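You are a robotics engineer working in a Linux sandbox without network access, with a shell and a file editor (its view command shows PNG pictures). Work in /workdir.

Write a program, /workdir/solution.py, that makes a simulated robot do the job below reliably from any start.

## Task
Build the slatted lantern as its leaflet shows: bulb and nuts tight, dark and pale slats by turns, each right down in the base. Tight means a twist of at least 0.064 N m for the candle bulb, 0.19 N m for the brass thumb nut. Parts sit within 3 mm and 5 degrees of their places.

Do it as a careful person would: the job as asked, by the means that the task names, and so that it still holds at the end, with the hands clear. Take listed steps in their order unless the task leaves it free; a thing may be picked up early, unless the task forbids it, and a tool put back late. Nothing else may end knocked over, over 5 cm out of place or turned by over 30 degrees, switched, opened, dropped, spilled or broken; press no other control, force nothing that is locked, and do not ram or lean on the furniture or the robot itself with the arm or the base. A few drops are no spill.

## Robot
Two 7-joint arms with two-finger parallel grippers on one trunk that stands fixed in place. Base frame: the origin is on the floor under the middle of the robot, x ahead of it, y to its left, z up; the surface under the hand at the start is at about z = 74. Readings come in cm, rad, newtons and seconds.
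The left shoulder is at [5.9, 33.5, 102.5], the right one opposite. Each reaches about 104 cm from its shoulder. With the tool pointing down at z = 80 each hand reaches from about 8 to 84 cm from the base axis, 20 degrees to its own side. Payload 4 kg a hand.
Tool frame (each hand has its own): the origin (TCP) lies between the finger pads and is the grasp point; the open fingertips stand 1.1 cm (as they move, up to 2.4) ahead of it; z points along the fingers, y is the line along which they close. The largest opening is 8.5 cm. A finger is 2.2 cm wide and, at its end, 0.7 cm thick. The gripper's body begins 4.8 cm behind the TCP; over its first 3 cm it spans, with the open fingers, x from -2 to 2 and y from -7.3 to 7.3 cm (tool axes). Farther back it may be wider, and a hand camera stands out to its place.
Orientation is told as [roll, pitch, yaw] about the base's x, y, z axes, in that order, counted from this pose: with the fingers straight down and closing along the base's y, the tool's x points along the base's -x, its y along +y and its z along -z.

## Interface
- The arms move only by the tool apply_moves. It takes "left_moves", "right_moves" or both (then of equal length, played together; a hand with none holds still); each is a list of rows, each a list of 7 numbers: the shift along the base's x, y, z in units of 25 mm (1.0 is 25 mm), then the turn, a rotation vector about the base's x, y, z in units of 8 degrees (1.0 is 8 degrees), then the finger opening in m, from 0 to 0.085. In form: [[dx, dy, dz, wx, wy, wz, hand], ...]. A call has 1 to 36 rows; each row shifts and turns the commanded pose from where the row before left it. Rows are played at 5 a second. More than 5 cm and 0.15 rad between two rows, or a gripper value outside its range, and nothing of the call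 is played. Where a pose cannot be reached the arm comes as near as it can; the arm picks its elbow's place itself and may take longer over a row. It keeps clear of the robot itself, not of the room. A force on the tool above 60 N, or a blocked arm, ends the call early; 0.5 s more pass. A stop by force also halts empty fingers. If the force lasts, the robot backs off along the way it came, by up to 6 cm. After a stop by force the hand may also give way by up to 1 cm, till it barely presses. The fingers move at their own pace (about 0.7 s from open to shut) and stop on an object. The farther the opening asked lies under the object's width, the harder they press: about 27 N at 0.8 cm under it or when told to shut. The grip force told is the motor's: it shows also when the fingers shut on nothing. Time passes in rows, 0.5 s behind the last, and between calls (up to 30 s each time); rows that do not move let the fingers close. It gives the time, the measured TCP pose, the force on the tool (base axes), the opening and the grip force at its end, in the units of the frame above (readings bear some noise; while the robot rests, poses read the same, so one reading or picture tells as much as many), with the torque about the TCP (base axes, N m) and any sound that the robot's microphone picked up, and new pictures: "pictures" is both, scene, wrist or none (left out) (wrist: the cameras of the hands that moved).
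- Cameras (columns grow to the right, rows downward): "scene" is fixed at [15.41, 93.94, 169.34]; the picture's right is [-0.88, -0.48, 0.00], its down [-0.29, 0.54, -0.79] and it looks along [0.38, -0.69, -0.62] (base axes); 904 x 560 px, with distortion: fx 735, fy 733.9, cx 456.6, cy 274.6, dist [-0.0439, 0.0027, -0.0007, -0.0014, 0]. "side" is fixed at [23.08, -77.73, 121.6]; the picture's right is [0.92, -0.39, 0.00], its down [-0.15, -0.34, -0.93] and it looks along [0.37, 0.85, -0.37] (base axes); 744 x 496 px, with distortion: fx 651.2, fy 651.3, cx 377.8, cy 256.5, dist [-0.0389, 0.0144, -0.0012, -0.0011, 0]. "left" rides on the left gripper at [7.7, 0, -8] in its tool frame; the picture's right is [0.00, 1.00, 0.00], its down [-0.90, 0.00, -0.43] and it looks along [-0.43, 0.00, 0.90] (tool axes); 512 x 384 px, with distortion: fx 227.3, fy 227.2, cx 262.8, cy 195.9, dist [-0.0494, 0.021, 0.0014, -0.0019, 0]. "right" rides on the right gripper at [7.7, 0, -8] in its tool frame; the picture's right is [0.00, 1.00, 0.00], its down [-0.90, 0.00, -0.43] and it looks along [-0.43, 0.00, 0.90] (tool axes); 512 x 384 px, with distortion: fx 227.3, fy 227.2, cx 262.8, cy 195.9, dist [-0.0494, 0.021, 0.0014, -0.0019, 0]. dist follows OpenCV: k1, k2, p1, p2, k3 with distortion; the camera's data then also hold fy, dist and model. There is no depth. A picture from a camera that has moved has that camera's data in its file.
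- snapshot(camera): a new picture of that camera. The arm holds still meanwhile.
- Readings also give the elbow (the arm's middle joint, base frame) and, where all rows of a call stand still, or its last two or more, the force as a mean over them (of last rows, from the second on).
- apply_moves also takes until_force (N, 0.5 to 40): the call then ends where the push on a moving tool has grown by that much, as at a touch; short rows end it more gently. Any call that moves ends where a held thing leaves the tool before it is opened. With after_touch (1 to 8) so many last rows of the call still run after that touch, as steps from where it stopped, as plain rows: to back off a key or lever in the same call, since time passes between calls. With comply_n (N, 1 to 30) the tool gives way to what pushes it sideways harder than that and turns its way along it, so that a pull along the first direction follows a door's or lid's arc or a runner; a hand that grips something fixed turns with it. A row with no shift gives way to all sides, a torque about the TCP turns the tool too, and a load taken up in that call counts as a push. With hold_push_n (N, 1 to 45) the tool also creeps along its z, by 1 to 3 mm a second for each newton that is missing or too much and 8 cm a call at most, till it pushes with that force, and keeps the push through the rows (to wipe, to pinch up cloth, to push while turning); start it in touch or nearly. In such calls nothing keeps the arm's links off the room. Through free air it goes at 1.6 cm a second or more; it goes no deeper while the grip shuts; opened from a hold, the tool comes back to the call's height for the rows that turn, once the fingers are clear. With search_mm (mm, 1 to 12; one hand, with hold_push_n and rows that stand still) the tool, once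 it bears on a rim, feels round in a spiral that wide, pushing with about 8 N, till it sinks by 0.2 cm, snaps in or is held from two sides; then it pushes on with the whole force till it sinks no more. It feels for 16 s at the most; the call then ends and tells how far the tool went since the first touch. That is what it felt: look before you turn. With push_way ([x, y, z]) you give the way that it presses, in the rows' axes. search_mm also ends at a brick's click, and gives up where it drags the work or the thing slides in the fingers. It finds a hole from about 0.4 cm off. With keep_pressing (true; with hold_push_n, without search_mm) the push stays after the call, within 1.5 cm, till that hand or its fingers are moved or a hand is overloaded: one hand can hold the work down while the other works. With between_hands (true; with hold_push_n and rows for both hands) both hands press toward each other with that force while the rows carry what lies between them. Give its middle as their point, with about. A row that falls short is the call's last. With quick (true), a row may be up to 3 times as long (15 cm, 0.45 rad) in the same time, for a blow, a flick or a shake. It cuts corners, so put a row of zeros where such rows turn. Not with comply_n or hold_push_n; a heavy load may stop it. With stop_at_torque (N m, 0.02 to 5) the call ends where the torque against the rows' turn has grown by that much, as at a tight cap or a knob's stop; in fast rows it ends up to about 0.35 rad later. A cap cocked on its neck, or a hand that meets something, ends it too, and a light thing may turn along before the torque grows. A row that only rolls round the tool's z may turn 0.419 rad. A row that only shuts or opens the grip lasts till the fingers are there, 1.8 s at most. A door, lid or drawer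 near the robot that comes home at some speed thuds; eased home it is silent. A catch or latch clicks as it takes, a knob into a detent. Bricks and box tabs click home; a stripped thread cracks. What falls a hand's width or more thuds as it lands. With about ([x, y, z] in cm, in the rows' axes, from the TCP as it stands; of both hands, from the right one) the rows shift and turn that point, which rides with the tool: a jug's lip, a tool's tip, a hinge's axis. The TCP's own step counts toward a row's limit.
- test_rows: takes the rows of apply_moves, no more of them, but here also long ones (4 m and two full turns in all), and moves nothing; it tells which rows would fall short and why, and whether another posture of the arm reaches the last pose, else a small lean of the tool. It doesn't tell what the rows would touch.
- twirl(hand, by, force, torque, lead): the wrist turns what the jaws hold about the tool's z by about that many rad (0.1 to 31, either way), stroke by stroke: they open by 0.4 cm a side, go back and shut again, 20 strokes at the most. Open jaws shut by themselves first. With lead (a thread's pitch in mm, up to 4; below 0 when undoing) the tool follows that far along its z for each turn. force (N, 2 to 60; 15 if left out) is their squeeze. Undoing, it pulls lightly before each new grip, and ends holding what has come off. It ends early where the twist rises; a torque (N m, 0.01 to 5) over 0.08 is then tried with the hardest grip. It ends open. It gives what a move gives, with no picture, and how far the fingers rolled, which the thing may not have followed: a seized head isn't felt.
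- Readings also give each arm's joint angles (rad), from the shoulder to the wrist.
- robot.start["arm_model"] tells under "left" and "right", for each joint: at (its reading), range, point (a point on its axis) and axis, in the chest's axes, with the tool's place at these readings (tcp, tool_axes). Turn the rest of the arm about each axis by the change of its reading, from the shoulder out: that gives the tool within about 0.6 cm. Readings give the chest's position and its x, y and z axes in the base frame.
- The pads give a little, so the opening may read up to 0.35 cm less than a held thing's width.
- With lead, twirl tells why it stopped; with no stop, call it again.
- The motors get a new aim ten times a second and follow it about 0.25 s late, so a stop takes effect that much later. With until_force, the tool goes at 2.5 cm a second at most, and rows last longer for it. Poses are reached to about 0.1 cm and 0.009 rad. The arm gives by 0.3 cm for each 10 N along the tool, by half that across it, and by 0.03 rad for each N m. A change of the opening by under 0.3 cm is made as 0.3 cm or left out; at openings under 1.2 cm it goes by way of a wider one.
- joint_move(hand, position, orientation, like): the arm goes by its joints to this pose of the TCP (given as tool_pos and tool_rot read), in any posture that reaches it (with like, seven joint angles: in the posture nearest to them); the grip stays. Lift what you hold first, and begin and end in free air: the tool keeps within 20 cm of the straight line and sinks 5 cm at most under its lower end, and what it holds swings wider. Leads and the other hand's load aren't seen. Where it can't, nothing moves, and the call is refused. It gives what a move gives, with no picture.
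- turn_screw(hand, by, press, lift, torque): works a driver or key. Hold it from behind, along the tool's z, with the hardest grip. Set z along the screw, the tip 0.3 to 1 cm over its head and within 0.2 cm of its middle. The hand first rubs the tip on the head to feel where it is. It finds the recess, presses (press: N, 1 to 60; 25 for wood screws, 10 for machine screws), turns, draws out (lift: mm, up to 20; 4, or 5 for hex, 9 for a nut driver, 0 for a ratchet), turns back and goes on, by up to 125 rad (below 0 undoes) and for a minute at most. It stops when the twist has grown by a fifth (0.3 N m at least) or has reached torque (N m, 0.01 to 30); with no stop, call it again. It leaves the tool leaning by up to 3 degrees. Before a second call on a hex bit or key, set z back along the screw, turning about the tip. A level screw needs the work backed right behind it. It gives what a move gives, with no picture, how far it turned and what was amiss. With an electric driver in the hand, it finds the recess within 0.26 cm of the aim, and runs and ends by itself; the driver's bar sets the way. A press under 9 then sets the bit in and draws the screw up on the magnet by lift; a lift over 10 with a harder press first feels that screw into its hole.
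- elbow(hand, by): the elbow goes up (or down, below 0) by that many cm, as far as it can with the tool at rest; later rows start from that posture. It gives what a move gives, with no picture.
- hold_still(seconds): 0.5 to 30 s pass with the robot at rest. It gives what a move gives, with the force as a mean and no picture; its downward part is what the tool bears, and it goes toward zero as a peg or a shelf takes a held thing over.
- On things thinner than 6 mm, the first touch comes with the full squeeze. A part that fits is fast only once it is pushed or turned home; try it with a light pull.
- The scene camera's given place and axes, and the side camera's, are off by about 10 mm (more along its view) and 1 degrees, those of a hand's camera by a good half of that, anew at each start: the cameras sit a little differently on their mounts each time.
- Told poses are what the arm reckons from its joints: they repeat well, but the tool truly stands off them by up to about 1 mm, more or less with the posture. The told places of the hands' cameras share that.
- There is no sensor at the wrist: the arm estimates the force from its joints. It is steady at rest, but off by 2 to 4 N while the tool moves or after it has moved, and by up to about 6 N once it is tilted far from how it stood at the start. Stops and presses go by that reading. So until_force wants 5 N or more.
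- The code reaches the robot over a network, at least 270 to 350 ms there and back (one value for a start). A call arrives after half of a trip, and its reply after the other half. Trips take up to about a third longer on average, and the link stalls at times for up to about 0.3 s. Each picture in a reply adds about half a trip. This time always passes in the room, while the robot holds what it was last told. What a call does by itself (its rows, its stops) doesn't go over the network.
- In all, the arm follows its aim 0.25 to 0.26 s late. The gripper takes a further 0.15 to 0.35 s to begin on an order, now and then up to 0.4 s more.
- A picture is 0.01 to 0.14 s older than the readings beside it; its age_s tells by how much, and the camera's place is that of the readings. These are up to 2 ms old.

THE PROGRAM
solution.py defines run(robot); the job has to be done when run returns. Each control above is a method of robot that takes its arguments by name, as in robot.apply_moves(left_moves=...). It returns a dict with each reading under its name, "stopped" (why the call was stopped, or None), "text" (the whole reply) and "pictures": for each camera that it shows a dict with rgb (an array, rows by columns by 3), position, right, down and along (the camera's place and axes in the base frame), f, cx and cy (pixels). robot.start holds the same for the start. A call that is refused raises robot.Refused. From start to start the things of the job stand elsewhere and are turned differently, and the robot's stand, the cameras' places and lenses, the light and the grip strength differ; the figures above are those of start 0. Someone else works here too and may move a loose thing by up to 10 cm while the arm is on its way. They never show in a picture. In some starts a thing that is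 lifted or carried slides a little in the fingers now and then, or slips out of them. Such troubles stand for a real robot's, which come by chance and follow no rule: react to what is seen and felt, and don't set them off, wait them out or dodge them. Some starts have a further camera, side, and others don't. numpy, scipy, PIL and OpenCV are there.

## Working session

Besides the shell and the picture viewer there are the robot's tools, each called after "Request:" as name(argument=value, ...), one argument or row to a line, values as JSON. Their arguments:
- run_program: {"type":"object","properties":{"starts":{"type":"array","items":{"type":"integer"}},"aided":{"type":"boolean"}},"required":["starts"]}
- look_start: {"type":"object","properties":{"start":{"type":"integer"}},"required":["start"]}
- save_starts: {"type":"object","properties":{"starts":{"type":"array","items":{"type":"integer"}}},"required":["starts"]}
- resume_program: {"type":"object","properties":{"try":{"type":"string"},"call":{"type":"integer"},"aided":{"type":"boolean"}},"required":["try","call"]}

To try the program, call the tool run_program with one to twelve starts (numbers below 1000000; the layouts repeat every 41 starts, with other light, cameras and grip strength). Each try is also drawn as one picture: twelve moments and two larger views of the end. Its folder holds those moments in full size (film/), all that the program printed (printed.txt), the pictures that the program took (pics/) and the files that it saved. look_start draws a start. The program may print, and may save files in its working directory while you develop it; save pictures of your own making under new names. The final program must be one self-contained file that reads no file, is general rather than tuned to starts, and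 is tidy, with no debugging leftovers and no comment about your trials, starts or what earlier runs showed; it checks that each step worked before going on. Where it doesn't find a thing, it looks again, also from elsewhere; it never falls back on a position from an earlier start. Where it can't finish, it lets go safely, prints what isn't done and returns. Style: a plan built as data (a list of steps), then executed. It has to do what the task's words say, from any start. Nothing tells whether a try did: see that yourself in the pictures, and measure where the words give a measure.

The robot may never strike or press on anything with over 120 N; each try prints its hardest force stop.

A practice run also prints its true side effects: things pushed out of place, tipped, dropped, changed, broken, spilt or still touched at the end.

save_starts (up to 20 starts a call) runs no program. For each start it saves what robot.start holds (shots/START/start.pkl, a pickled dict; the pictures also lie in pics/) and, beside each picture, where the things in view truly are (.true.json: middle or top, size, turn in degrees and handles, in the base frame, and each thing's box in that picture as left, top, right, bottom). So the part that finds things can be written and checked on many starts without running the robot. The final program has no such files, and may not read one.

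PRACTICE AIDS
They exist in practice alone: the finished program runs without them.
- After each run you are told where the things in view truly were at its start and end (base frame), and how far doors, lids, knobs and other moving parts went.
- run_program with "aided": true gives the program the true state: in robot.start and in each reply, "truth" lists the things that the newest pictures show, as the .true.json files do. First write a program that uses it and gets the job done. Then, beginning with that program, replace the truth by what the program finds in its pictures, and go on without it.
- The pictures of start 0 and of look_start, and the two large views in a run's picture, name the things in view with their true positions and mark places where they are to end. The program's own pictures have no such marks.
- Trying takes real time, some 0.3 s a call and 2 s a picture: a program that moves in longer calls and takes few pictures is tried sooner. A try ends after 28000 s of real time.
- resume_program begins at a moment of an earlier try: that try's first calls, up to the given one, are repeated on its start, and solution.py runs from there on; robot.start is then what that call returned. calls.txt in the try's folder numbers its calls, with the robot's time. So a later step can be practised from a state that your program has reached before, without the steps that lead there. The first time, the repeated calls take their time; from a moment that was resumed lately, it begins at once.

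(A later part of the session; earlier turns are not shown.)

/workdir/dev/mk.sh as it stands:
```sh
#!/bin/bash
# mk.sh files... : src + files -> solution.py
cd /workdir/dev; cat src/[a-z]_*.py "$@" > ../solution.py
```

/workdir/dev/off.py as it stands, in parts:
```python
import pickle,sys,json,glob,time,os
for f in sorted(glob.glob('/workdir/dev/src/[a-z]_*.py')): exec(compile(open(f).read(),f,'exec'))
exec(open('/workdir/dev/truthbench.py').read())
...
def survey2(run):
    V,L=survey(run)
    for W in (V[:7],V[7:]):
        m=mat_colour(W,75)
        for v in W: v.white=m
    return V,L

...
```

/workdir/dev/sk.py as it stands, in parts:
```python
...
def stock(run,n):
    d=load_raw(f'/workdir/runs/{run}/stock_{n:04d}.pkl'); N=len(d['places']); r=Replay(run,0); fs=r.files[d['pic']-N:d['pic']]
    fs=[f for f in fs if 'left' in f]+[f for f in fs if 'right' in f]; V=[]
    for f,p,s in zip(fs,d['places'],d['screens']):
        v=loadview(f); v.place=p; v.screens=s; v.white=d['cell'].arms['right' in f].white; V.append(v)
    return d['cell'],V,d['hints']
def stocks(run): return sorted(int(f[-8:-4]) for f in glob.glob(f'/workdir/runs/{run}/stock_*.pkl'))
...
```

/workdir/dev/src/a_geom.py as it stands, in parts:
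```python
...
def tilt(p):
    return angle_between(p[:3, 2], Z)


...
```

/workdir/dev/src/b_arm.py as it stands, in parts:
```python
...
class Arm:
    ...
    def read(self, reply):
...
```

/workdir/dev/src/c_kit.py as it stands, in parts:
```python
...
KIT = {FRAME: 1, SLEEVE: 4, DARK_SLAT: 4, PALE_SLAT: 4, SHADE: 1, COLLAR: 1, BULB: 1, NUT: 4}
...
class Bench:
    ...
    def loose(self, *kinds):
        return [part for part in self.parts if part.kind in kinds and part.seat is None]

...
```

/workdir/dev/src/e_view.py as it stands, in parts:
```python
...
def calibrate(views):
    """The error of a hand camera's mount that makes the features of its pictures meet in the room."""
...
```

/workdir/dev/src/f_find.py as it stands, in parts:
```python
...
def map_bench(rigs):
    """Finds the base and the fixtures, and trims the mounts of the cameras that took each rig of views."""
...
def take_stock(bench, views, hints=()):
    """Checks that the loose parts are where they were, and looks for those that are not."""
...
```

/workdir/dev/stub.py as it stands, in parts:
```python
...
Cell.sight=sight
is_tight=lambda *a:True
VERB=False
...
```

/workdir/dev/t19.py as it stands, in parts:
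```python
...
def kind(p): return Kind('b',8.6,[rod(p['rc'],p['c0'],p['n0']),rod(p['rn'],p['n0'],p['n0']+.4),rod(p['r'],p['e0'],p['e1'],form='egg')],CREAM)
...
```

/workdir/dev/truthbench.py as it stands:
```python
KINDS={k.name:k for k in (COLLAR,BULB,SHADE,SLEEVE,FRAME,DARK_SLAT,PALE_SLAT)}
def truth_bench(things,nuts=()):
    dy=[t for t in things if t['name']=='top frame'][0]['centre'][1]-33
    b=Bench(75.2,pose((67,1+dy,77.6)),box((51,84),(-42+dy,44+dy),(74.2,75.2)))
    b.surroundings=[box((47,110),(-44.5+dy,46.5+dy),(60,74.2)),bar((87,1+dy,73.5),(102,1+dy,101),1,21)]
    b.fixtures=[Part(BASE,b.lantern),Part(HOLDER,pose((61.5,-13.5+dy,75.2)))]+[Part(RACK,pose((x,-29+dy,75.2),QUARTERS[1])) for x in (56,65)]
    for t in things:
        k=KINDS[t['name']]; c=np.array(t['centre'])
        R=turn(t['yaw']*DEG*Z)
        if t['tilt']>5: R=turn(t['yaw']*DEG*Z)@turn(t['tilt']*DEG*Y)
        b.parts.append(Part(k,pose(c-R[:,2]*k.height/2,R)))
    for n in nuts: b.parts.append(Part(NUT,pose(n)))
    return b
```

```bash
cd /workdir/dev; export OMP_NUM_THREADS=1; cat rs.py | head -40
sed -i "s#sorted(glob.glob('/workdir/dev/src/\[a-z\]_\*.py'))#sorted(glob.glob('/workdir/dev/'+os.environ.get('SRC','src')+'/[a-z]_*.py'))#" off.py
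sed -i 's/^is_tight=lambda \*a:True/twist_borne=lambda *a:0.3/' stub.py
cat > t66.py <<'EOF'
exec(open('sk.py').read().split("if __name__")[0])
import hashlib
for run in ('028_start108','028_start111','028_start261'):
  for n in stocks(run)[1:3]:
    cell,V,hints=stock(run,n); t=time.time()
    take_stock(cell.bench,V,hints)
    print(run,n,len(cell.bench.parts),[ (p.kind.name,p.place[:3,3].round(4).tolist(),round(p.merit,4)) for p in cell.bench.loose(*KIT) if tilt(p.place)>0.2],hashlib.md5(np.round([p.place for p in cell.bench.parts],4).tobytes()).hexdigest(),flush=True)
V,L=survey2('013_start74'); print(calibrate(V[:7])[:3].round(5).tolist())
b=map_bench((V[:7],V[7:])); print(b.lantern.round(5).tolist())
EOF
(SRC=src_pre_wrap timeout 560 python t66.py > o1.txt 2>&1 &) ; SRC=src timeout 560 python t66.py > o2.txt 2>&1; sleep 10; diff o1.txt o2.txt && echo SAME; cut -c1-250 o2.txt
```

```text
# replay of a sight call: python rs.py RUN CALL
exec(open('/workdir/dev/off.py').read())
_d=open('/workdir/dev/dbg.py').read()
exec(_d[_d.index("def pdesc"):_d.index("def extra")]); exec(_d[_d.index("KINDS_ ="):_d.index("class Pk")]); exec(_d[_d.index("def load_cell"):_d.index("def wrapf")])
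class Replay:
    def __init__(s,run,pic):
        s.files=sorted(glob.glob(f'/workdir/runs/{run}/pics/*.png'),key=lambda f:int(os.path.basename(f).split('_')[0])); s.files=[f for f in s.files if not os.path.basename(f).startswith('000')]; s.pic=pic; s.shown=[]
    def snapshot(s,camera):
        f=s.files[s.pic]; s.pic+=1; assert camera in f,(f,camera); s.shown.append(f)
        d=json.load(open(f.replace('.png','.json'))); d['rgb']=np.array(Image.open(f).convert('RGB')); return {'pictures':{camera:d}}
def load_sight(run,n):
    r=Replay(run,0); d=load_sight_raw(run,n,r); r.pic=d['pic']; return d
def load_sight_raw(run,n,r):
    class U(pickle.Unpickler):
        def persistent_load(s,p): return KINDS_[p[1]] if p[0]=='kind' else r
    raw=U(open(f'/workdir/runs/{run}/sight_{n:03d}.pkl','rb')).load(); seen={}
    def mk(o):
        if isinstance(o,dict) and '__cls' in o:
            if id(o) not in seen:
                c=globals()[o['__cls']]; x=seen[id(o)]=c.__new__(c); x.__dict__.update({k:mk(v) for k,v in o.items() if k!='__cls'})
            return seen[id(o)]
        return type(o)(mk(v) for v in o) if type(o) in (list,tuple) else o
    out={k:mk(v) for k,v in raw.items()}; b=out['cell'].bench
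    if b is not None and 'stands' not in b.__dict__: b.stands, b.surroundings = b.surroundings[2:], b.surroundings[:2]
    return out
def replay(run,n):
    d=load_sight(run,n); c=d['cell']; arms=[a for a in c.arms if a.side in d['arms']]; was=d['part'].place
    body=c.sight(d['part'],arms,*d['args'],**d['kw']); return c,d['part'],body,was
def sights(run): return sorted(int(f[-7:-4]) for f in glob.glob(f'/workdir/runs/{run}/sight_*.pkl'))
def prev(run,n): return max(k for k in sights(run) if k<n)
if __name__=='__main__':
    ims=[]
    for a in sys.argv[1:]:
        run,n=a.split(':'); c,part,body,was=replay(run,prev(run,int(n)))
        print(a,part.kind.name,pdesc(part.place),'merit %.2f agr %.2f seen %.2f'%(body.merit(),body.agreement,body.seen),c.robot.shown)
        for v in body.views:
            W=int(os.environ.get('W',512)); c0=v.project(carry(part.place,(0,0,float(os.environ.get('H',part.kind.height/2))))) if W<512 else v.size/2
            lo=np.round(c0-(W/2,W*3/8)).astype(int); S=int(os.environ.get('S',512)); z=S/W
            im=Image.fromarray(v.rgb).crop((*lo,lo[0]+W,lo[1]+W*3//4)).resize((S,S*3//4),Image.BICUBIC); dr=ImageDraw.Draw(im); t=Trace(part.kind,part.place,v,body.solids)
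            if len(t.points):
SAME
Traceback (most recent call last):
  File "/workdir/dev/t66.py", line 1, in <module>
    exec(open('sk.py').read().split("if __name__")[0])
    ~~~~^^^^^^^^^^^^^^^^^^^^^^^^^^^^^^^^^^^^^^^^^^^^^^
  File "<string>", line 2
    exec(open('/workdir/dev/rs.py').read().split("
                                                 ^
SyntaxError: unterminated string literal (detected at line 2)
```

```bash
cd /workdir/dev; export OMP_NUM_THREADS=1; sed -i '1s/.*/exec(open("sk.py").read().rsplit("\\nif __name__",1)[0])/' t66.py
(SRC=src_pre_wrap timeout 560 python t66.py > o1.txt 2>&1 &) ; SRC=src timeout 560 python t66.py > o2.txt 2>&1; sleep 10; diff o1.txt o2.txt && echo SAME; cut -c1-250 o2.txt
```

```text
SAME
028_start108 171 20 [] 043bda1207be974540a92c99de463414
028_start108 572 20 [] 4b79b5ea0ca5d61f2e37c0ec8bf7d37b
028_start111 175 20 [('corner sleeve', [77.5664, 21.9049, 75.8311], np.float64(0.8487))] e87bfd914dfb73c6c9862786dad5e72a
028_start111 250 20 [] 33b4de687377c451c410740e7c2e7418
028_start261 506 20 [('thumb nut', [59.9443, 16.7098, 76.5327], np.float64(0.5755))] ad0548c01c0f7d76f0c8b9816919aa23
[[0.99996, 0.00786, -0.0039, 0.07781], [-0.00785, 0.99996, 0.004, 0.46747], [0.00393, -0.00397, 0.99998, -0.43024]]
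[[1.0, 0.00055, 0.0, 67.12271], [-0.00055, 1.0, 0.0, -9.10925], [0.0, 0.0, 1.0, 77.5152], [0.0, 0.0, 0.0, 1.0]]
```

```bash
cd /workdir/dev; export OMP_NUM_THREADS=1
(SRC=src_pre_wrap timeout 560 python stub.py 74 > o1.txt 2>&1 &) ; SRC=src timeout 560 python stub.py 74 > o2.txt 2>&1; sleep 15; diff <(grep -v cpu o1.txt) <(grep -v cpu o2.txt) && echo SAME; tail -5 o2.txt; grep -c . o2.txt; grep -n "!!\|TROUBLE\|Error" o2.txt | head
```

```text
SAME
    put  [ 61.3 -11.4  94.4] yaw 90 lean 15 | watch [52.7 -6.  99. ] yaw -30 lean 35
      cpu 0.9 sim 52
  hands clear
      cpu 0.1 sim 11
TOTAL 1480 417 190
110
4:   !! reach right [ 49.8 -38.6 104.6] yaw 7 lean 1 55.1 -3.27
5:   !! reach right [ 51.2 -37.4 104.1] yaw 13 lean 2 55.9 -3.16
```

```bash
cd /workdir/dev; cp -r src src_029; ./mk.sh dbg.py; python -c "import ast;ast.parse(open('/workdir/solution.py').read())"
```

```text
(no output)
```

Request:
run_program(
  starts=[115,116,122,109,110,112,114,118],
)

```text
start 115: the program ran to its end; ended at 2095 s after 820 calls; force stops 0; side effects: none; picture: runs/029_start115/film.png
truly, at the start (base frame, cm): brass collar middle [76.0, 7.0, 75.9], turned -90.0 degrees; opal shade middle [65.6, 9.8, 80.7], turned 78.0 degrees; top frame middle [72.5, 23.0, 76.9], turned -90.0 degrees; corner sleeve middle [58.5, 30.0, 81.7], turned -90.0 degrees; corner sleeve middle [58.5, 24.5, 81.7], turned -90.0 degrees; corner sleeve middle [58.5, 19.0, 81.7], turned -90.0 degrees; corner sleeve middle [58.5, 13.5, 81.7], turned -90.0 degrees; dark slat middle [56.0, -31.4, 84.4], turned 0.0 degrees; pale slat middle [65.0, -36.4, 84.4], turned 0.0 degrees; dark slat middle [56.0, -41.4, 84.4], turned 0.0 degrees; pale slat middle [56.0, -36.4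, 84.4], turned 0.0 degrees; dark slat middle [65.0, -46.4, 84.4], turned 0.0 degrees; pale slat middle [65.0, -31.4, 84.4], turned 0.0 degrees; dark slat middle [65.0, -41.4, 84.4], turned 0.0 degrees; pale slat middle [56.0, -46.4, 84.4], turned 0.0 degrees; candle bulb middle [60.7, -27.2, 77.0], turned 144.0 degrees
truly, at the end (base frame, cm): brass collar middle [67.0, -9.0, 78.3], turned -90.0 degrees; opal shade middle [67.1, -9.1, 83.4], turned 64.0 degrees; top frame middle [66.9, -9.0, 91.1], turned -91.0 degrees; corner sleeve middle [61.0, -14.7, 84.1], turned -124.0 degrees; corner sleeve middle [61.3, -3.1, 84.1], turned -107.0 degrees; corner sleeve middle [72.6, -14.9, 84.1], turned -124.0 degrees; corner sleeve middle [72.8, -3.3, 84.1], turned -105.0 degrees; dark slat middle [68.9, -3.2, 85.0], turned 0.0 degrees; pale slat middle [65.1, -3.2, 85.0], turned 0.0 degrees; dark slat middle [64.9, -14.8, 85.0], turned 0.0 degrees; pale slat middle [68.8, -14.8, 85.0], turned 0.0 degrees; dark slat middle [61.2, -7.0, 85.0], turned 89.0 degrees; pale slat middle [72.8, -7.2, 85.0], turned 90.0 degrees; dark slat middle [72.7, -11.0, 85.0], turned 89.0 degrees; pale slat middle [61.1, -10.8, 85.0], turned 90.0 degrees; candle bulb middle [67.0, -9.0, 83.0], turned 176.0 degrees
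collar over the socket: the brass collar has turned in the fingers
The bulb bears 0.10 N m.
The nut bears 0.27 N m.
The nut bears 0.32 N m.
The nut bears 0.36 N m.
The nut bears 0.35 N m.
The lantern is built.
END call 820 t=2095.3 real 4787 pics 263

start 116: the program ran to its end; ended at 1929 s after 774 calls; force stops 0; side effects: none; picture: runs/029_start116/film.png
truly, at the start (base frame, cm): brass collar middle [76.0, 17.0, 75.9], turned -90.0 degrees; opal shade middle [68.9, 16.5, 80.7], turned -95.0 degrees; top frame middle [72.5, 33.0, 76.9], turned -90.0 degrees; corner sleeve middle [58.5, 40.0, 81.7], turned -90.0 degrees; corner sleeve middle [58.5, 34.5, 81.7], turned -90.0 degrees; corner sleeve middle [58.5, 29.0, 81.7], turned -90.0 degrees; corner sleeve middle [58.5, 23.5, 81.7], turned -90.0 degrees; dark slat middle [56.0, -21.3, 84.4], turned 0.0 degrees; pale slat middle [65.0, -26.3, 84.4], turned 0.0 degrees; dark slat middle [56.0, -31.3, 84.4], turned 0.0 degrees; pale slat middle [56.0, -26.3, 84.4], turned 0.0 degrees; dark slat middle [65.0, -36.3, 84.4], turned 0.0 degrees; pale slat middle [65.0, -21.3, 84.4], turned 0.0 degrees; dark slat middle [65.0, -31.3, 84.4], turned 0.0 degrees; pale slat middle [56.0, -36.3, 84.4], turned 0.0 degrees; candle bulb middle [65.4, -14.2, 77.0], turned 67.0 degrees
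truly, at the end (base frame, cm): brass collar middle [67.1, 1.0, 78.3], turned -136.0 degrees; opal shade middle [67.2, 0.9, 83.4], turned -110.0 degrees; top frame middle [67.0, 1.0, 91.1], turned -91.0 degrees; corner sleeve middle [61.2, -4.8, 84.1], turned -106.0 degrees; corner sleeve middle [61.4, 6.9, 84.1], turned -104.0 degrees; corner sleeve middle [72.7, -4.9, 84.1], turned -122.0 degrees; corner sleeve middle [73.0, 6.7, 84.1], turned -91.0 degrees; dark slat middle [69.0, 6.7, 85.0], turned 0.0 degrees; pale slat middle [65.2, 6.8, 85.0], turned 0.0 degrees; dark slat middle [65.1, -4.8, 85.0], turned 0.0 degrees; pale slat middle [68.8, -4.9, 85.0], turned 0.0 degrees; dark slat middle [61.3, 3.0, 85.0], turned 90.0 degrees; pale slat middle [72.9, 2.8, 85.0], turned 90.0 degrees; dark slat middle [72.8, -1.0, 85.0], turned 90.0 degrees; pale slat middle [61.2, -0.9, 85.0], turned 90.0 degrees; candle bulb middle [67.0, 1.0, 83.0], turned 115.0 degrees
The bulb bears 0.10 N m.
The nut bears 0.31 N m.
The nut bears 0.33 N m.
The nut bears 0.49 N m.
The nut bears 0.39 N m.
The lantern is built.
END call 774 t=1928.9 real 4330 pics 230

start 122: the program ran to its end; ended at 1669 s after 719 calls; force stops 0; side effects: none; picture: runs/029_start122/film.png
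truly, at the start (base frame, cm): brass collar middle [51.7, 32.1, 75.9], turned 173.0 degrees; opal shade middle [67.2, 20.1, 80.7], turned 145.0 degrees; top frame middle [72.5, 33.0, 76.9], turned -90.0 degrees; corner sleeve middle [58.5, 40.0, 81.7], turned -90.0 degrees; corner sleeve middle [58.5, 34.5, 81.7], turned -90.0 degrees; corner sleeve middle [58.5, 29.0, 81.7], turned -90.0 degrees; corner sleeve middle [58.5, 23.5, 81.7], turned -90.0 degrees; dark slat middle [56.0, -21.3, 84.4], turned 0.0 degrees; pale slat middle [65.0, -26.3, 84.4], turned 0.0 degrees; dark slat middle [56.0, -31.3, 84.4], turned 0.0 degrees; pale slat middle [56.0, -26.3, 84.4], turned 0.0 degrees; dark slat middle [65.0, -36.3, 84.4], turned 0.0 degrees; pale slat middle [65.0, -21.3, 84.4], turned 0.0 degrees; dark slat middle [65.0, -31.3, 84.4], turned 0.0 degrees; pale slat middle [56.0, -36.3, 84.4], turned 0.0 degrees; candle bulb middle [65.7, -14.3, 77.0], turned 71.0 degrees
truly, at the end (base frame, cm): brass collar middle [65.5, 1.0, 79.0], turned 144.0 degrees; opal shade middle [65.9, 0.8, 84.1], turned 128.0 degrees; top frame middle [66.0, 0.4, 91.8], turned -91.0 degrees; corner sleeve middle [59.8, -5.0, 84.8], turned -109.0 degrees; corner sleeve middle [60.0, 6.6, 85.3], turned -99.0 degrees; corner sleeve middle [71.5, -5.1, 84.2], turned -124.0 degrees; corner sleeve middle [71.6, 6.5, 84.8], turned -92.0 degrees; dark slat middle [55.6, -21.1, 84.4], turned 0.0 degrees; pale slat middle [64.6, -26.2, 84.4], turned 0.0 degrees; dark slat middle [55.6, -31.1, 84.4], turned 0.0 degrees; pale slat middle [55.6, -26.1, 84.4], turned 0.0 degrees; dark slat middle [64.5, -36.2, 84.4], turned 0.0 degrees; pale slat middle [64.6, -21.2, 84.4], turned 0.0 degrees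; dark slat middle [64.6, -31.2, 84.4], turned 0.0 degrees; pale slat middle [55.5, -36.1, 84.4], turned 0.0 degrees; candle bulb middle [65.7, 0.8, 83.7], turned 35.0 degrees
The bulb bears 0.10 N m.
The nut bears 0.43 N m.
The nut bears 0.24 N m.
nut onto the near left rod: the thumb nut has turned in the fingers
nut onto the near left rod: the thumb nut has turned in the fingers
nut onto the near left rod: the left arm stopped: the arm fell short
nut onto the near left rod: the left arm stopped: the arm fell short
nut onto the near left rod: the thumb nut has turned in the fingers
nut onto the near left rod: the thumb nut could not be put in its place as it was held
nut onto the near left rod: the thumb nut has turned in the fingers
nut onto the near left rod: the thumb nut could not be put in its place as it was held
Not done: nut onto the near left rod; screw the near left nut tight; nut onto the near right rod; screw the near right nut tight; dark slat into the far side; d
END call 719 t=1669.0 real 4800 pics 258

start 109: the program ran to its end; ended at 1880 s after 742 calls; force stops 0; side effects: none; picture: runs/029_start109/film.png
truly, at the start (base frame, cm): brass collar middle [69.0, 19.6, 75.9], turned 6.0 degrees; opal shade middle [51.4, 25.7, 80.7], turned 97.0 degrees; top frame middle [72.5, 33.0, 76.9], turned -90.0 degrees; corner sleeve middle [58.5, 40.0, 81.7], turned -90.0 degrees; corner sleeve middle [58.5, 34.5, 81.7], turned -90.0 degrees; corner sleeve middle [58.5, 29.0, 81.7], turned -90.0 degrees; corner sleeve middle [58.5, 23.5, 81.7], turned -90.0 degrees; dark slat middle [56.0, -21.3, 84.4], turned 0.0 degrees; pale slat middle [65.0, -26.3, 84.4], turned 0.0 degrees; dark slat middle [56.0, -31.3, 84.4],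 turned 0.0 degrees; pale slat middle [56.0, -26.3, 84.4], turned 0.0 degrees; dark slat middle [65.0, -36.3, 84.4], turned 0.0 degrees; pale slat middle [65.0, -21.3, 84.4], turned 0.0 degrees; dark slat middle [65.0, -31.3, 84.4], turned 0.0 degrees; pale slat middle [56.0, -36.3, 84.4], turned 0.0 degrees; candle bulb middle [61.5, -13.5, 79.8], turned -90.0 degrees
truly, at the end (base frame, cm): brass collar middle [67.1, 1.0, 78.3], turned -69.0 degrees; opal shade middle [67.1, 1.0, 83.4], turned 98.0 degrees; top frame middle [67.1, 1.0, 91.1], turned -91.0 degrees; corner sleeve middle [61.1, -4.8, 84.1], turned -111.0 degrees; corner sleeve middle [61.3, 6.8, 84.1], turned -103.0 degrees; corner sleeve middle [72.8, -4.9, 84.1], turned -120.0 degrees; corner sleeve middle [72.8, 6.8, 84.1], turned -90.0 degrees; dark slat middle [72.8, -1.0, 85.0], turned -91.0 degrees; pale slat middle [68.9, -4.8, 85.0], turned 0.0 degrees; dark slat middle [69.0, 6.7, 85.0], turned 0.0 degrees; pale slat middle [65.2, 6.8, 85.0], turned 0.0 degrees; dark slat middle [61.2, 3.0, 85.0], turned 90.0 degrees; pale slat middle [72.8, 2.8, 85.0], turned 90.0 degrees; dark slat middle [65.1, -4.8, 85.0], turned 0.0 degrees; pale slat middle [61.2, -0.9, 85.0], turned 90.0 degrees; candle bulb middle [67.0, 1.0, 83.0], turned -73.0 degrees
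The bulb bears 0.10 N m.
The nut bears 0.33 N m.
The nut bears 0.28 N m.
The nut bears 0.35 N m.
The nut bears 0.36 N m.
The lantern is built.
END call 742 t=1880.3 real 4296 pics 225

start 110: the program ran to its end; ended at 1912 s after 769 calls; force stops 0; side effects: none; picture: runs/029_start110/film.png
truly, at the start (base frame, cm): brass collar middle [73.2, 15.6, 75.9], turned 119.0 degrees; opal shade middle [52.2, 33.4, 80.7], turned 99.0 degrees; top frame middle [72.5, 33.0, 76.9], turned -90.0 degrees; corner sleeve middle [58.5, 40.0, 81.7], turned -90.0 degrees; corner sleeve middle [58.5, 34.5, 81.7], turned -90.0 degrees; corner sleeve middle [58.5, 29.0, 81.7], turned -90.0 degrees; corner sleeve middle [58.5, 23.5, 81.7], turned -90.0 degrees; dark slat middle [56.0, -21.3, 84.4], turned 0.0 degrees; pale slat middle [65.0, -26.3, 84.4], turned 0.0 degrees; dark slat middle [56.0, -31.3, 84.4], turned 0.0 degrees; pale slat middle [56.0, -26.3, 84.4], turned 0.0 degrees; dark slat middle [65.0, -36.3, 84.4], turned 0.0 degrees; pale slat middle [65.0, -21.3, 84.4], turned 0.0 degrees; dark slat middle [65.0, -31.3, 84.4], turned 0.0 degrees; pale slat middle [56.0, -36.3, 84.4], turned 0.0 degrees; candle bulb middle [61.5, -13.5, 79.8], turned -90.0 degrees
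truly, at the end (base frame, cm): brass collar middle [67.1, 1.0, 78.3], turned 122.0 degrees; opal shade middle [67.2, 0.9, 83.4], turned 82.0 degrees; top frame middle [67.1, 1.0, 91.1], turned -91.0 degrees; corner sleeve middle [61.2, -4.7, 84.1], turned -107.0 degrees; corner sleeve middle [61.4, 6.9, 84.1], turned -105.0 degrees; corner sleeve middle [72.8, -4.9, 84.1], turned -123.0 degrees; corner sleeve middle [73.0, 6.7, 84.1], turned -91.0 degrees; dark slat middle [72.8, -1.0, 85.0], turned -90.0 degrees; pale slat middle [65.2, 6.8, 85.0], turned 0.0 degrees; dark slat middle [65.1, -4.8, 85.0], turned 0.0 degrees; pale slat middle [68.8, -4.8, 85.0], turned 0.0 degrees; dark slat middle [61.3, 3.0, 85.0], turned 90.0 degrees; pale slat middle [72.9, 2.8, 85.0], turned 89.0 degrees; dark slat middle [69.0, 6.7, 85.0], turned 0.0 degrees; pale slat middle [61.2, -0.8, 85.0], turned 90.0 degrees; candle bulb middle [67.0, 1.0, 83.0], turned -70.0 degrees
The bulb bears 0.10 N m.
nut onto the far left rod: the thumb nut is not where it was
The nut bears 0.29 N m.
The nut bears 0.34 N m.
The nut bears 0.37 N m.
The nut bears 0.24 N m.
The lantern is built.
END call 769 t=1911.6 real 4122 pics 232

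start 112: the program ran to its end; ended at 1883 s after 770 calls; force stops 0; side effects: none; picture: runs/029_start112/film.png
truly, at the start (base frame, cm): brass collar middle [74.9, 15.9, 75.9], turned 93.0 degrees; opal shade middle [65.6, 15.7, 80.7], turned -14.0 degrees; top frame middle [72.5, 28.0, 76.9], turned -90.0 degrees; corner sleeve middle [58.5, 35.0, 81.7], turned -90.0 degrees; corner sleeve middle [58.5, 29.5, 81.7], turned -90.0 degrees; corner sleeve middle [58.5, 24.0, 81.7], turned -90.0 degrees; corner sleeve middle [58.5, 18.5, 81.7], turned -90.0 degrees; dark slat middle [56.0, -26.3, 84.4], turned 0.0 degrees; pale slat middle [65.0, -31.3, 84.4], turned 0.0 degrees; dark slat middle [56.0, -36.3, 84.4], turned 0.0 degrees; pale slat middle [56.0, -31.3, 84.4], turned 0.0 degrees; dark slat middle [65.0, -41.3, 84.4], turned 0.0 degrees; pale slat middle [65.0, -26.3, 84.4], turned 0.0 degrees; dark slat middle [65.0, -36.3, 84.4], turned 0.0 degrees; pale slat middle [56.0, -41.3, 84.4], turned 0.0 degrees; candle bulb middle [61.5, -18.5, 79.8], turned -90.0 degrees
truly, at the end (base frame, cm): brass collar middle [66.9, -4.0, 78.3], turned 56.0 degrees; opal shade middle [66.8, -4.0, 83.4], turned -14.0 degrees; top frame middle [67.0, -4.0, 91.1], turned -91.0 degrees; corner sleeve middle [61.0, -9.8, 84.1], turned -126.0 degrees; corner sleeve middle [61.3, 1.9, 84.1], turned -104.0 degrees; corner sleeve middle [72.6, -9.9, 84.1], turned -122.0 degrees; corner sleeve middle [72.8, 1.7, 84.1], turned -105.0 degrees; dark slat middle [68.9, 1.8, 85.0], turned 0.0 degrees; pale slat middle [68.8, -9.8, 85.0], turned 0.0 degrees; dark slat middle [65.0, -9.8, 85.0], turned 0.0 degrees; pale slat middle [65.1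, 1.8, 85.0], turned 0.0 degrees; dark slat middle [61.2, -2.1, 85.0], turned 89.0 degrees; pale slat middle [72.8, -2.2, 85.0], turned 89.0 degrees; dark slat middle [72.7, -6.0, 85.0], turned 89.0 degrees; pale slat middle [61.2, -5.8, 85.0], turned 90.0 degrees; candle bulb middle [67.0, -4.0, 83.0], turned -74.0 degrees
The bulb bears 0.10 N m.
The nut bears 0.43 N m.
The nut bears 0.26 N m.
The nut bears 0.35 N m.
The nut bears 0.40 N m.
The lantern is built.
END call 770 t=1882.4 real 4419 pics 228

start 114: the program ran to its end; ended at 1819 s after 723 calls; force stops 0; side effects: none; picture: runs/029_start114/film.png
truly, at the start (base frame, cm): brass collar middle [73.1, 17.8, 75.9], turned -87.0 degrees; opal shade middle [62.5, 16.0, 80.7], turned -90.0 degrees; top frame middle [72.5, 33.0, 76.9], turned -90.0 degrees; corner sleeve middle [58.5, 40.0, 81.7], turned -90.0 degrees; corner sleeve middle [58.5, 34.5, 81.7], turned -90.0 degrees; corner sleeve middle [58.5, 29.0, 81.7], turned -90.0 degrees; corner sleeve middle [58.5, 23.5, 81.7], turned -90.0 degrees; dark slat middle [56.0, -21.3, 84.4], turned 0.0 degrees; pale slat middle [65.0, -26.3, 84.4], turned 0.0 degrees; dark slat middle [56.0, -31.3, 84.4], turned 0.0 degrees; pale slat middle [56.0, -26.3, 84.4], turned 0.0 degrees; dark slat middle [65.0, -36.3, 84.4], turned 0.0 degrees; pale slat middle [65.0, -21.3, 84.4], turned 0.0 degrees; dark slat middle [65.0, -31.3, 84.4], turned 0.0 degrees; pale slat middle [56.0, -36.3, 84.4], turned 0.0 degrees; candle bulb middle [61.5, -13.5, 79.8], turned -90.0 degrees
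truly, at the end (base frame, cm): brass collar middle [67.1, 1.0, 78.3], turned -133.0 degrees; opal shade middle [67.2, 1.1, 83.4], turned -76.0 degrees; top frame middle [66.9, 1.0, 91.1], turned -91.0 degrees; corner sleeve middle [61.1, -4.8, 84.1], turned -108.0 degrees; corner sleeve middle [61.2, 6.9, 84.1], turned -104.0 degrees; corner sleeve middle [72.7, -4.9, 84.1], turned -127.0 degrees; corner sleeve middle [72.9, 6.8, 84.1], turned -91.0 degrees; dark slat middle [69.0, 6.8, 85.0], turned -1.0 degrees; pale slat middle [65.1, 6.8, 85.0], turned 0.0 degrees; dark slat middle [65.0, -4.7, 85.0], turned 0.0 degrees; pale slat middle [68.8, -4.8, 85.0], turned 0.0 degrees; dark slat middle [61.2, 3.0, 85.0], turned 90.0 degrees; pale slat middle [72.8, 2.8, 85.0], turned 89.0 degrees; dark slat middle [72.8, -1.0, 85.0], turned 89.0 degrees; pale slat middle [61.2, -0.9, 85.0], turned 90.0 degrees; candle bulb middle [67.0, 1.0, 83.0], turned -69.0 degrees
The bulb bears 0.10 N m.
The nut bears 0.32 N m.
The nut bears 0.28 N m.
The nut bears 0.24 N m.
The nut bears 0.47 N m.
pale slat into the right side: the pale slat is not where it was
The lantern is built.
END call 723 t=1819.2 real 4018 pics 225

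start 118: the program ran to its end; ended at 1904 s after 768 calls; force stops 0; side effects: none; picture: runs/029_start118/film.png
truly, at the start (base frame, cm): brass collar middle [76.0, 17.0, 75.9], turned -90.0 degrees; opal shade middle [67.8, 18.7, 80.7], turned -84.0 degrees; top frame middle [72.5, 33.0, 76.9], turned -90.0 degrees; corner sleeve middle [58.5, 40.0, 81.7], turned -90.0 degrees; corner sleeve middle [58.5, 34.5, 81.7], turned -90.0 degrees; corner sleeve middle [58.5, 29.0, 81.7], turned -90.0 degrees; corner sleeve middle [58.5, 23.5, 81.7], turned -90.0 degrees; dark slat middle [56.0, -21.3, 84.4], turned 0.0 degrees; pale slat middle [65.0, -26.3, 84.4], turned 0.0 degrees; dark slat middle [56.0, -31.3, 84.4], turned 0.0 degrees; pale slat middle [56.0, -26.3, 84.4], turned 0.0 degrees; dark slat middle [65.0, -36.3, 84.4], turned 0.0 degrees; pale slat middle [65.0, -21.3, 84.4], turned 0.0 degrees; dark slat middle [65.0, -31.3, 84.4], turned 0.0 degrees; pale slat middle [56.0, -36.3, 84.4], turned 0.0 degrees; candle bulb middle [61.5, -13.5, 79.8], turned -90.0 degrees
truly, at the end (base frame, cm): brass collar middle [67.0, 1.0, 78.3], turned -77.0 degrees; opal shade middle [66.9, 1.0, 83.4], turned -99.0 degrees; top frame middle [67.0, 1.0, 91.1], turned -91.0 degrees; corner sleeve middle [61.1, -4.7, 84.1], turned -106.0 degrees; corner sleeve middle [61.3, 6.9, 84.1], turned -105.0 degrees; corner sleeve middle [72.7, -4.9, 84.1], turned -119.0 degrees; corner sleeve middle [72.8, 6.7, 84.1], turned -91.0 degrees; dark slat middle [72.8, -1.0, 85.0], turned -91.0 degrees; pale slat middle [65.2, 6.8, 85.0], turned 0.0 degrees; dark slat middle [65.0, -4.8, 85.0], turned 0.0 degrees; pale slat middle [68.8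, -4.9, 85.0], turned -1.0 degrees; dark slat middle [61.2, 3.0, 85.0], turned 90.0 degrees; pale slat middle [72.8, 2.8, 85.0], turned 89.0 degrees; dark slat middle [69.0, 6.8, 85.0], turned -1.0 degrees; pale slat middle [61.2, -0.8, 85.0], turned 89.0 degrees; candle bulb middle [67.0, 1.0, 83.0], turned -76.0 degrees
collar over the socket: the brass collar is not where it was
The bulb bears 0.10 N m.
The nut bears 0.31 N m.
The nut bears 0.44 N m.
The nut bears 0.34 N m.
The nut bears 0.52 N m.
dark slat into the far side: the dark slat is not seen in its place
The lantern is built.
END call 768 t=1903.8 real 4142 pics 246
```

View /workdir/runs/029_start122/film.png

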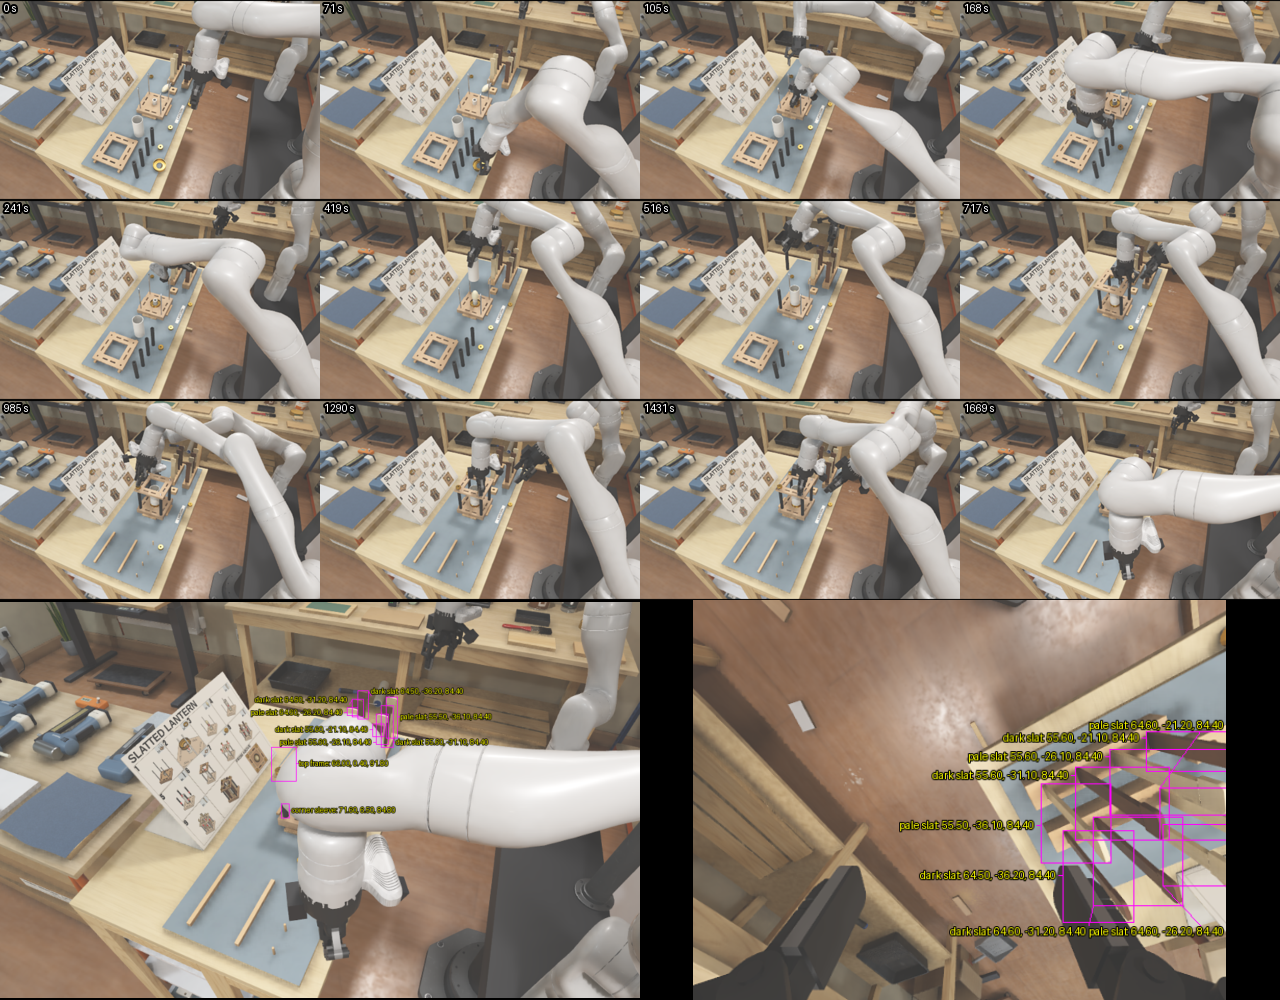

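```bash
cd /workdir/dev; ./lg 029_start122 14 | cut -c1-220 | head -120
```

```text
STEP 14 call 477 t=1213.4 real 2913: nut onto the near left rod
 pick 477 left [54.55 23.98 77.84] yaw 15 lean 0 open 4.2 cost 0.02
 sight 480 l nut: [54.49 24.01 75.12] ax [0. -0.] hd 0.0 moved [-0.06 0.04 -0.] 0.0deg merit 0.82 seen 1.00
 sight 482 l nut: [54.46 24.04 75.12] ax [0.1 0.] hd 0.0 moved [-0.02 0.03 0.] 0.1deg merit 0.79 seen 1.00
 sight 488 l nut: [61.24 6.68 95.12] ax [0.4 0.] hd -0.3 moved [0.01 -0.01 0.07] 0.7deg merit 0.77 seen 1.00
 watch 489 [46.58 2.84 105.44] yaw 15 lean 35
 sight 492 lr nut: [61.33 6.7 93.03] ax [1.2 0.6] hd 0.0 moved [-0.03 -0.14 0.19] 0.4deg merit 0.69 seen 1.89 | top frame off [-0.02 -0.04 0.02] -0.2
 steer 493 x1 miss [-0.01 0.05 0.07] ax [1.23 0.55] tool [61.29 6.94 95.33] yaw 30 lean 0
 lower 494 short 0.68 miss [0. 0.03] f [-0.5 -0.8 1.5] op 2.37 TOUCH
 sight 496 lr nut: [61.32 6.82 92.57] ax [1.1 0.4] hd 0.1 moved [0.03 0.02 -0.08] 0.2deg merit 0.68 seen 1.87 | top frame off [-0.02 -0.04 0.02] -0.2
 sight 500 lr nut: [61.3 6.82 93.63] ax [1.2 0.4] hd 0.1 moved [-0.03 0.01 -0.04] 0.1deg merit 0.72 seen 1.89 | top frame off [0.04 -0.04 0.01] -0.3
 steer 501 x1 miss [0.04 -0.03 -0.03] ax [1.14 0.35] tool [61.34 6.82 95.36] yaw 30 lean 0
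 lower 502 short 0.53 miss [0.03 -0.] f [1.1 -0.2 0.5] op 2.37 TOUCH
 sight 504 lr nut: [61.41 6.75 92.53] ax [1. 0.4] hd 0.1 moved [0.08 -0.01 0.02] 0.2deg merit 0.69 seen 1.89 | top frame off [-0.01 -0.05 0.02] -0.2
 lower 506 short 0.17 miss [-0.21 0.05] f [4. -3.9 13.7] op 2.37 
 sight 508 lr nut: [60.99 6.83 92.26] ax [0.5 0.7] hd -0.6 moved [-0.1 0.01 0.11] 0.6deg merit 0.65 seen 1.89 | top frame off [0.24 -0.12 -0.01] -0.3
 sight 512 lr nut: [60.92 6.99 92.35] ax [0.9 0.5] hd -0.6 moved [-0.01 0.07 0.06] 0.3deg merit 0.33 seen 1.85 | top frame off [0.23 -0.13 -0.01] -0.3
 steer 514 x2 miss [0.02 -0.01 0.05] ax [0.11 0.02] tool [61.28 6.9 95.24] yaw 30 lean 1
 sight 516 lr nut: [61.29 6.77 92.89] ax [-0.1 0.2] hd -0.3 moved [-0.03 -0.11 0.01] 0.3deg merit 0.72 seen 1.89 | top frame off [0.21 -0.13 -0.01] -0.4
 steer 517 x1 miss [-0.04 -0.03 -0.14] ax [-0.07 0.24] tool [61.25 6.99 95.04] yaw 30 lean 1
 lower 518 short 0.68 miss [-0.02 0.09] f [0.5 0.2 0.2] op 2.37 TOUCH
 sight 520 lr nut: [61.27 6.84 92.68] ax [-0. 0.2] hd -0.3 moved [-0. -0.02 0.03] 0.0deg merit 0.73 seen 1.89 | top frame off [0.23 -0.14 -0.01] -0.3
 lower 522 short 0.31 miss [-0.32 0.11] f [3.3 -4.9 15.2] op 2.37 
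 sight 524 lr nut: [60.9 6.78 92.29] ax [0.9 1.2] hd -1.1 moved [-0.08 -0.09 -0.] 1.7deg merit 0.62 seen 1.89 | top frame off [0.28 -0.02 0.01] -0.3
 sight 528 lr nut: [60.36 6.54 92.98] ax [11.2 6.4] hd -1.9 moved [-0.51 -0.29 0.66] 11.4deg merit 0.43 seen 2.00 | top frame off [0.23 -0.03 -0.] -0.2
nut onto the near left rod: the nut has turned in the fingers
 RECOVER 528
 sight 533 l nut: [62.3 16.72 95.75] ax [13.8 -0.9] hd -30.7 moved [-0.03 0. -0.04] 0.4deg merit 0.46 seen 0.88
 watch 534 [47.87 20.56 90.04] yaw -15 lean 35
 sight 537 lr nut: [62.94 17.14 77.35] ax [3.7 -3.1] hd -30.2 moved [0.65 0.31 -0.47] 10.9deg merit 0.63 seen 1.80 | top frame off [-0.01 -0.01 0.04] -0.0
nut onto the near left rod: the nut has turned in the fingers
 RECOVER 537
 sight 542 l nut: [61.3 7. 95.07] ax [-0.5 0.2] hd 0.1 moved [-0.03 -0.01 -0.08] 0.2deg merit 0.75 seen 1.00
 watch 543 [46.15 6.78 105.52] yaw 0 lean 35
 sight 546 lr nut: [61.38 6.55 92.78] ax [-0.9 -0.2] hd 0.0 moved [0.16 -0.06 -0.01] 0.6deg merit 0.67 seen 1.79 | top frame off [0.05 -0.05 0.02] -0.5
 steer 547 x1 miss [-0.02 0.02 0.01] ax [-0.89 -0.2] tool [61.12 6.9 95.11] yaw 28 lean 3
 lower 548 short 0.68 miss [-0.04 0.03] f [1.1 -0.9 0.7] op 2.37 TOUCH
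 sight 550 lr nut: [61.29 6.79 92.63] ax [-0.8 -0.1] hd 0.0 moved [0.03 -0.01 -0.03] 0.2deg merit 0.74 seen 1.79 | top frame off [0.03 -0.05 0.02] -0.4
 sight 554 lr nut: [61.22 6.82 93.7] ax [-0.6 -0.1] hd 0.0 moved [-0.11 0.03 -0.05] 0.2deg merit 0.72 seen 1.79 | top frame off [0.18 -0.12 0.] -0.8
 steer 556 x2 miss [-0. 0.04 0.03] ax [-0.61 -0.11] tool [61.22 6.9 95.21] yaw 28 lean 3
 lower 557 short 0.59 miss [-0.03 0.03] f [1.8 -0.6 -1.1] op 2.37 TOUCH
 sight 559 lr nut: [61.36 6.77 92.62] ax [-0.9 -0.] hd 0.0 moved [0.1 -0.03 0.05] 0.4deg merit 0.74 seen 1.79 | top frame off [0.05 -0.07 0.01] -0.4
 lower 561 short 0.27 miss [-0.15 0.18] f [4.2 -5.7 14.4] op 2.37 
 sight 563 lr nut: [61.16 6.89 92.26] ax [0.5 1.1] hd -0.6 moved [0.02 -0.06 0.01] 2.2deg merit 0.62 seen 1.79 | top frame off [0. 0. 0.03] -0.6
 sight 567 lr nut: [61.06 6.97 92.23] ax [0.4 1.2] hd -0.7 moved [-0.02 0.01 -0.06] 0.1deg merit 0.69 seen 1.80 | top frame off [0.09 0.02 0.03] -0.4
nut onto the near left rod: the left arm stopped: the arm fell short
 RECOVER 569
 sight 574 l nut: [61.22 6.83 95.3] ax [-0.2 -0.2] hd -0.0 moved [-0.06 0.08 -0.03] 0.3deg merit 0.50 seen 0.87
 watch 575 [46.07 6.75 105.39] yaw 0 lean 35
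 sight 578 lr nut: [61.16 6.92 93.41] ax [2.4 -0.1] hd 0.0 moved [-0.15 0.03 -0.07] 2.9deg merit 0.67 seen 1.79 | top frame off [-0. -0.01 -0.] 0.1
nut onto the near left rod: the left arm stopped: the arm fell short
 RECOVER 579
 sight 584 l nut: [61.37 6.62 95.52] ax [0.9 1.] hd -0.0 moved [0.03 -0.01 0.1] 1.4deg merit 0.62 seen 1.00
 watch 585 [46.6 9.43 105.42] yaw -15 lean 34
 sight 588 lr nut: [61.34 6.69 93.79] ax [2. 1.9] hd 0.0 moved [0.05 -0.07 0.11] 1.8deg merit 0.58 seen 1.82 | top frame off [0.08 -0.03 0.] -0.1
 steer 593 x5 miss [0.06 0.04 -0.02] ax [0.14 -0.32] tool [61.08 6.86 95.05] yaw 13 lean 10
 lower 594 short 0.87 miss [0.02 0.06] f [1.9 -1.3 1.3] op 2.37 TOUCH
 sight 596 lr nut: [60.89 6.77 93.05] ax [12.8 2.5] hd -0.2 moved [-0.42 -0.05 0.21] 13.1deg merit 0.38 seen 1.83 | top frame off [0.08 0.03 0.02] -1.4
 sight 600 lr nut: [61. 6.84 94.11] ax [12.5 2.4] hd -0.2 moved [0.09 0.09 0.03] 0.3deg merit 0.42 seen 1.83 | top frame off [0.08 -0.02 0.01] -0.3
nut onto the near left rod: the nut has turned in the fingers
 RECOVER 600
 sight 605 l nut: [62.74 16.95 95.42] ax [22.8 -0.2] hd -13.7 moved [0.04 0.1 -0.01] 0.2deg merit 0.66 seen 1.00
 watch 606 [49.8 9.36 89.87] yaw 30 lean 35
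 sight 609 lr nut: [62.76 17.14 77.48] ax [22.9 -0.1] hd -13.2 moved [0.01 -0.04 0.] 0.1deg merit 0.67 seen 1.80 | top frame off [0. 0. -0.01] -0.0
 steer 610 x1 miss [-0.02 -0. -0.04] ax [0.18 -0.1] tool [63.04 16.93 79.38] yaw -2 lean 1
 lower 611 short -0.29 miss [-0.08 -0.06] f [0.5 -1.3 0.] op 2.37 
 sight 613 lr nut: [62.67 16.8 75.61] ax [22.8 -0.1] hd -13.2 moved [0.04 -0.1 -0.04] 0.2deg merit 0.58 seen 1.79 | top frame off [-0. 0.01 0.01] -0.0
nut onto the near left rod: the nut could not be put in its place as it was held
 RECOVER 615
 survey lantern [67.1 0.97 77.52] ax [0. 0.] hd 0.0
 pick 640 left [63.03 16.8 78.15] yaw -0 lean 13 open 4.2 cost 0.19
 sight 642 l nut: [62.26 16.81 75.54] ax [22.6 -0.1] hd -13.2 moved [0. -0. -0.] 0.0deg merit 0.57 seen 1.00
 sight 644 l nut: [62.21 16.77 75.54] ax [22.6 -0.1] hd -13.2 moved [-0.06 -0.03 0.] 0.0deg merit 0.47 seen 1.00
 sight 650 l nut: [61.87 6.85 94.93] ax [-19.4 -5.1] hd -0.9 moved [0.61 0.1 -0.23] 20.0deg merit 0.12 seen 1.00
 sight 652 l nut: [61.29 6.76 95.08] ax [0.2 0.7] hd -0.0 moved [-0.01 -0.04 0.02] 0.4deg merit 0.68 seen 1.00
 watch 654 [51.62 3.82 102.77] yaw 15 lean 35
 sight 657 lr nut: [61.17 6.55 93.82] ax [-0.5 -0.] hd -0.3 moved [-0.01 -0.08 0.2] 0.4deg merit 0.73 seen 1.80 | top frame off [0.01 0. -0.] 0.4
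 steer 662 x5 miss [0.08 0.07 0.24] ax [-0.65 -0.04] tool [61.42 7.06 96.02] yaw 45 lean 10
 lower 663 short 0.66 miss [-0.05 -0.01] f [1.7 0.6 0.8] op 2.37 TOUCH
 sight 665 lr nut: [61.07 6.71 93.14] ax [5.3 4.9] hd -0.4 moved [-0.18 -0.05 0.51] 7.7deg merit 0.59 seen 1.81 | top frame off [0.06 -0.15 0.03] -0.9
 sight 669 lr nut: [61.18 6.71 94.2] ax [6.2 5.4] hd -0.5 moved [0.04 -0.02 -0.02] 1.0deg merit 0.67 seen 1.80 | top frame off [0.05 -0.07 0.01] 0.4
 steer 674 x5 miss [0.11 0.04 -0.04] ax [-0.39 -0.37] tool [61.3 6.84 95.27] yaw 45 lean 1
 lower 675 short 0.84 miss [0.04 0.07] f [1.4 0.3 2.2] op 2.37 TOUCH
 sight 677 lr nut: [61.36 6.88 92.82] ax [-1.1 -1.] hd 0.3 moved [0.03 0.05 0.] 0.9deg merit 0.13 seen 1.79 | top frame off [-0.02 -0.05 0.] -0.3
 lower 679 short 0.52 miss [0.04 0.14] f [-1.6 -1. 2.9] op 2.37 TOUCH
 sight 681 lr nut: [61.4 7.03 92.49] ax [-2.4 -2.4] hd 1.0 moved [0.06 0.12 -0.01] 1.7deg merit 0.15 seen 1.79 | top frame off [0.03 0.06 0.02] -0.7
 sight 685 lr nut: [61.39 6.91 93.44] ax [-2. -1.7] hd 1.0 moved [0. -0.03 -0.03] 0.7deg merit 0.15 seen 1.74 | top frame off [-0.05 -0.07 0.] 0.3
 steer 686 x1 miss [0.04 0.02 0.02] ax [0.1 -0.01] tool [61.22 6.88 95.38] yaw 46 lean 3
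 lower 687 short 0.78 miss [-0. 0.17] f [1.2 0.1 1.9] op 2.37 TOUCH
 sight 689 lr nut: [61.3 6.93 92.68] ax [-0.1 -0.5] hd 1.0 moved [0.01 -0.01 -0.08] 0.4deg merit 0.13 seen 1.77 | top frame off [-0.05 -0.06 0.01] 0.5
 lower 691 short 0.24 miss [-0.25 0.21] f [-1.7 2. 15.] op 2.37 
 sight 693 lr nut: [61.08 7.01 92.19] ax [-0.7 -0.8] hd -1.3 moved [0.03 0.03 -0.03] 0.5deg merit 0.14 seen 1.79 | top frame off [0.06 0.04 -0.] -0.3
 lower 695 short 0.18 miss [-0.33 0.35] f [-2.1 1.6 14.2] op 2.37 
 sight 697 lr nut: [60.84 7.16 92.16] ax [0.5 -0.1] hd -2.0 moved [-0.13 0.04 0.01] 1.5deg merit 0.15 seen 1.80 | top frame off [0.07 0.05 -0.] -0.0
 sight 701 lr nut: [60.25 6.64 94.1] ax [16.8 14.7] hd -4.4 moved [-0.55 -0.44 1.42] 21.8deg merit 0.30 seen 1.84 | top frame off [0.04 -0.09 0.01] 0.1
nut onto the near left rod: the nut has turned in the fingers
 RECOVER 701
 sight 706 l nut: [63.24 17.25 95.35] ax [40.5 4.5] hd -51.9 moved [0.71 0.13 -0.9] 22.1deg merit 0.11 seen 1.00
 sight 708 l nut: [62.43 16.99 95.78] ax [20.1 -0.4] hd -46.9 moved [-0.05 -0.02 0.08] 1.4deg merit 0.14 seen 1.00
 watch 708 [44.9 -44.15 103.02] yaw -30 lean 0
 sight 711 lr nut: [62.4 17.02 78.14] ax [21. -0.9] hd -47.1 moved [-0.08 -0.03 -0.06] 0.6deg merit 0.14 seen 1.00 | top frame off [0. 0. 0.] 0.0
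 steer 713 x2 miss [-0.02 -0.02 -0.03] ax [0.2 -0.05] tool [61.64 17.19 80.02] yaw -3 lean 24
 lower 714 short -0.29 miss [-0.05 -0.06] f [1.3 0.8 0.8] op 2.37 
 sight 716 lr nut: [62.48 17.07 76.5] ax [19.2 -0.6] hd -46.6 moved [-0.01 0.05 0.13] 0.2deg merit 0.12 seen 1.00 | top frame off [0. 0. 0.] 0.0
nut onto the near left rod: the nut could not be put in its place as it was held
STEP 15 call 718 t=1666.5 real 4798: let go
STEP 16 call 718 t=1666.5 real 4798: hands clear
Not done: nut onto the near left rod; screw the near left nut tight; nut onto the near right rod; screw the near right nut tight; dark slat into the far side; dark slat into the left side; d
END call 719 t=1669.0 real 4800 pics 258
```

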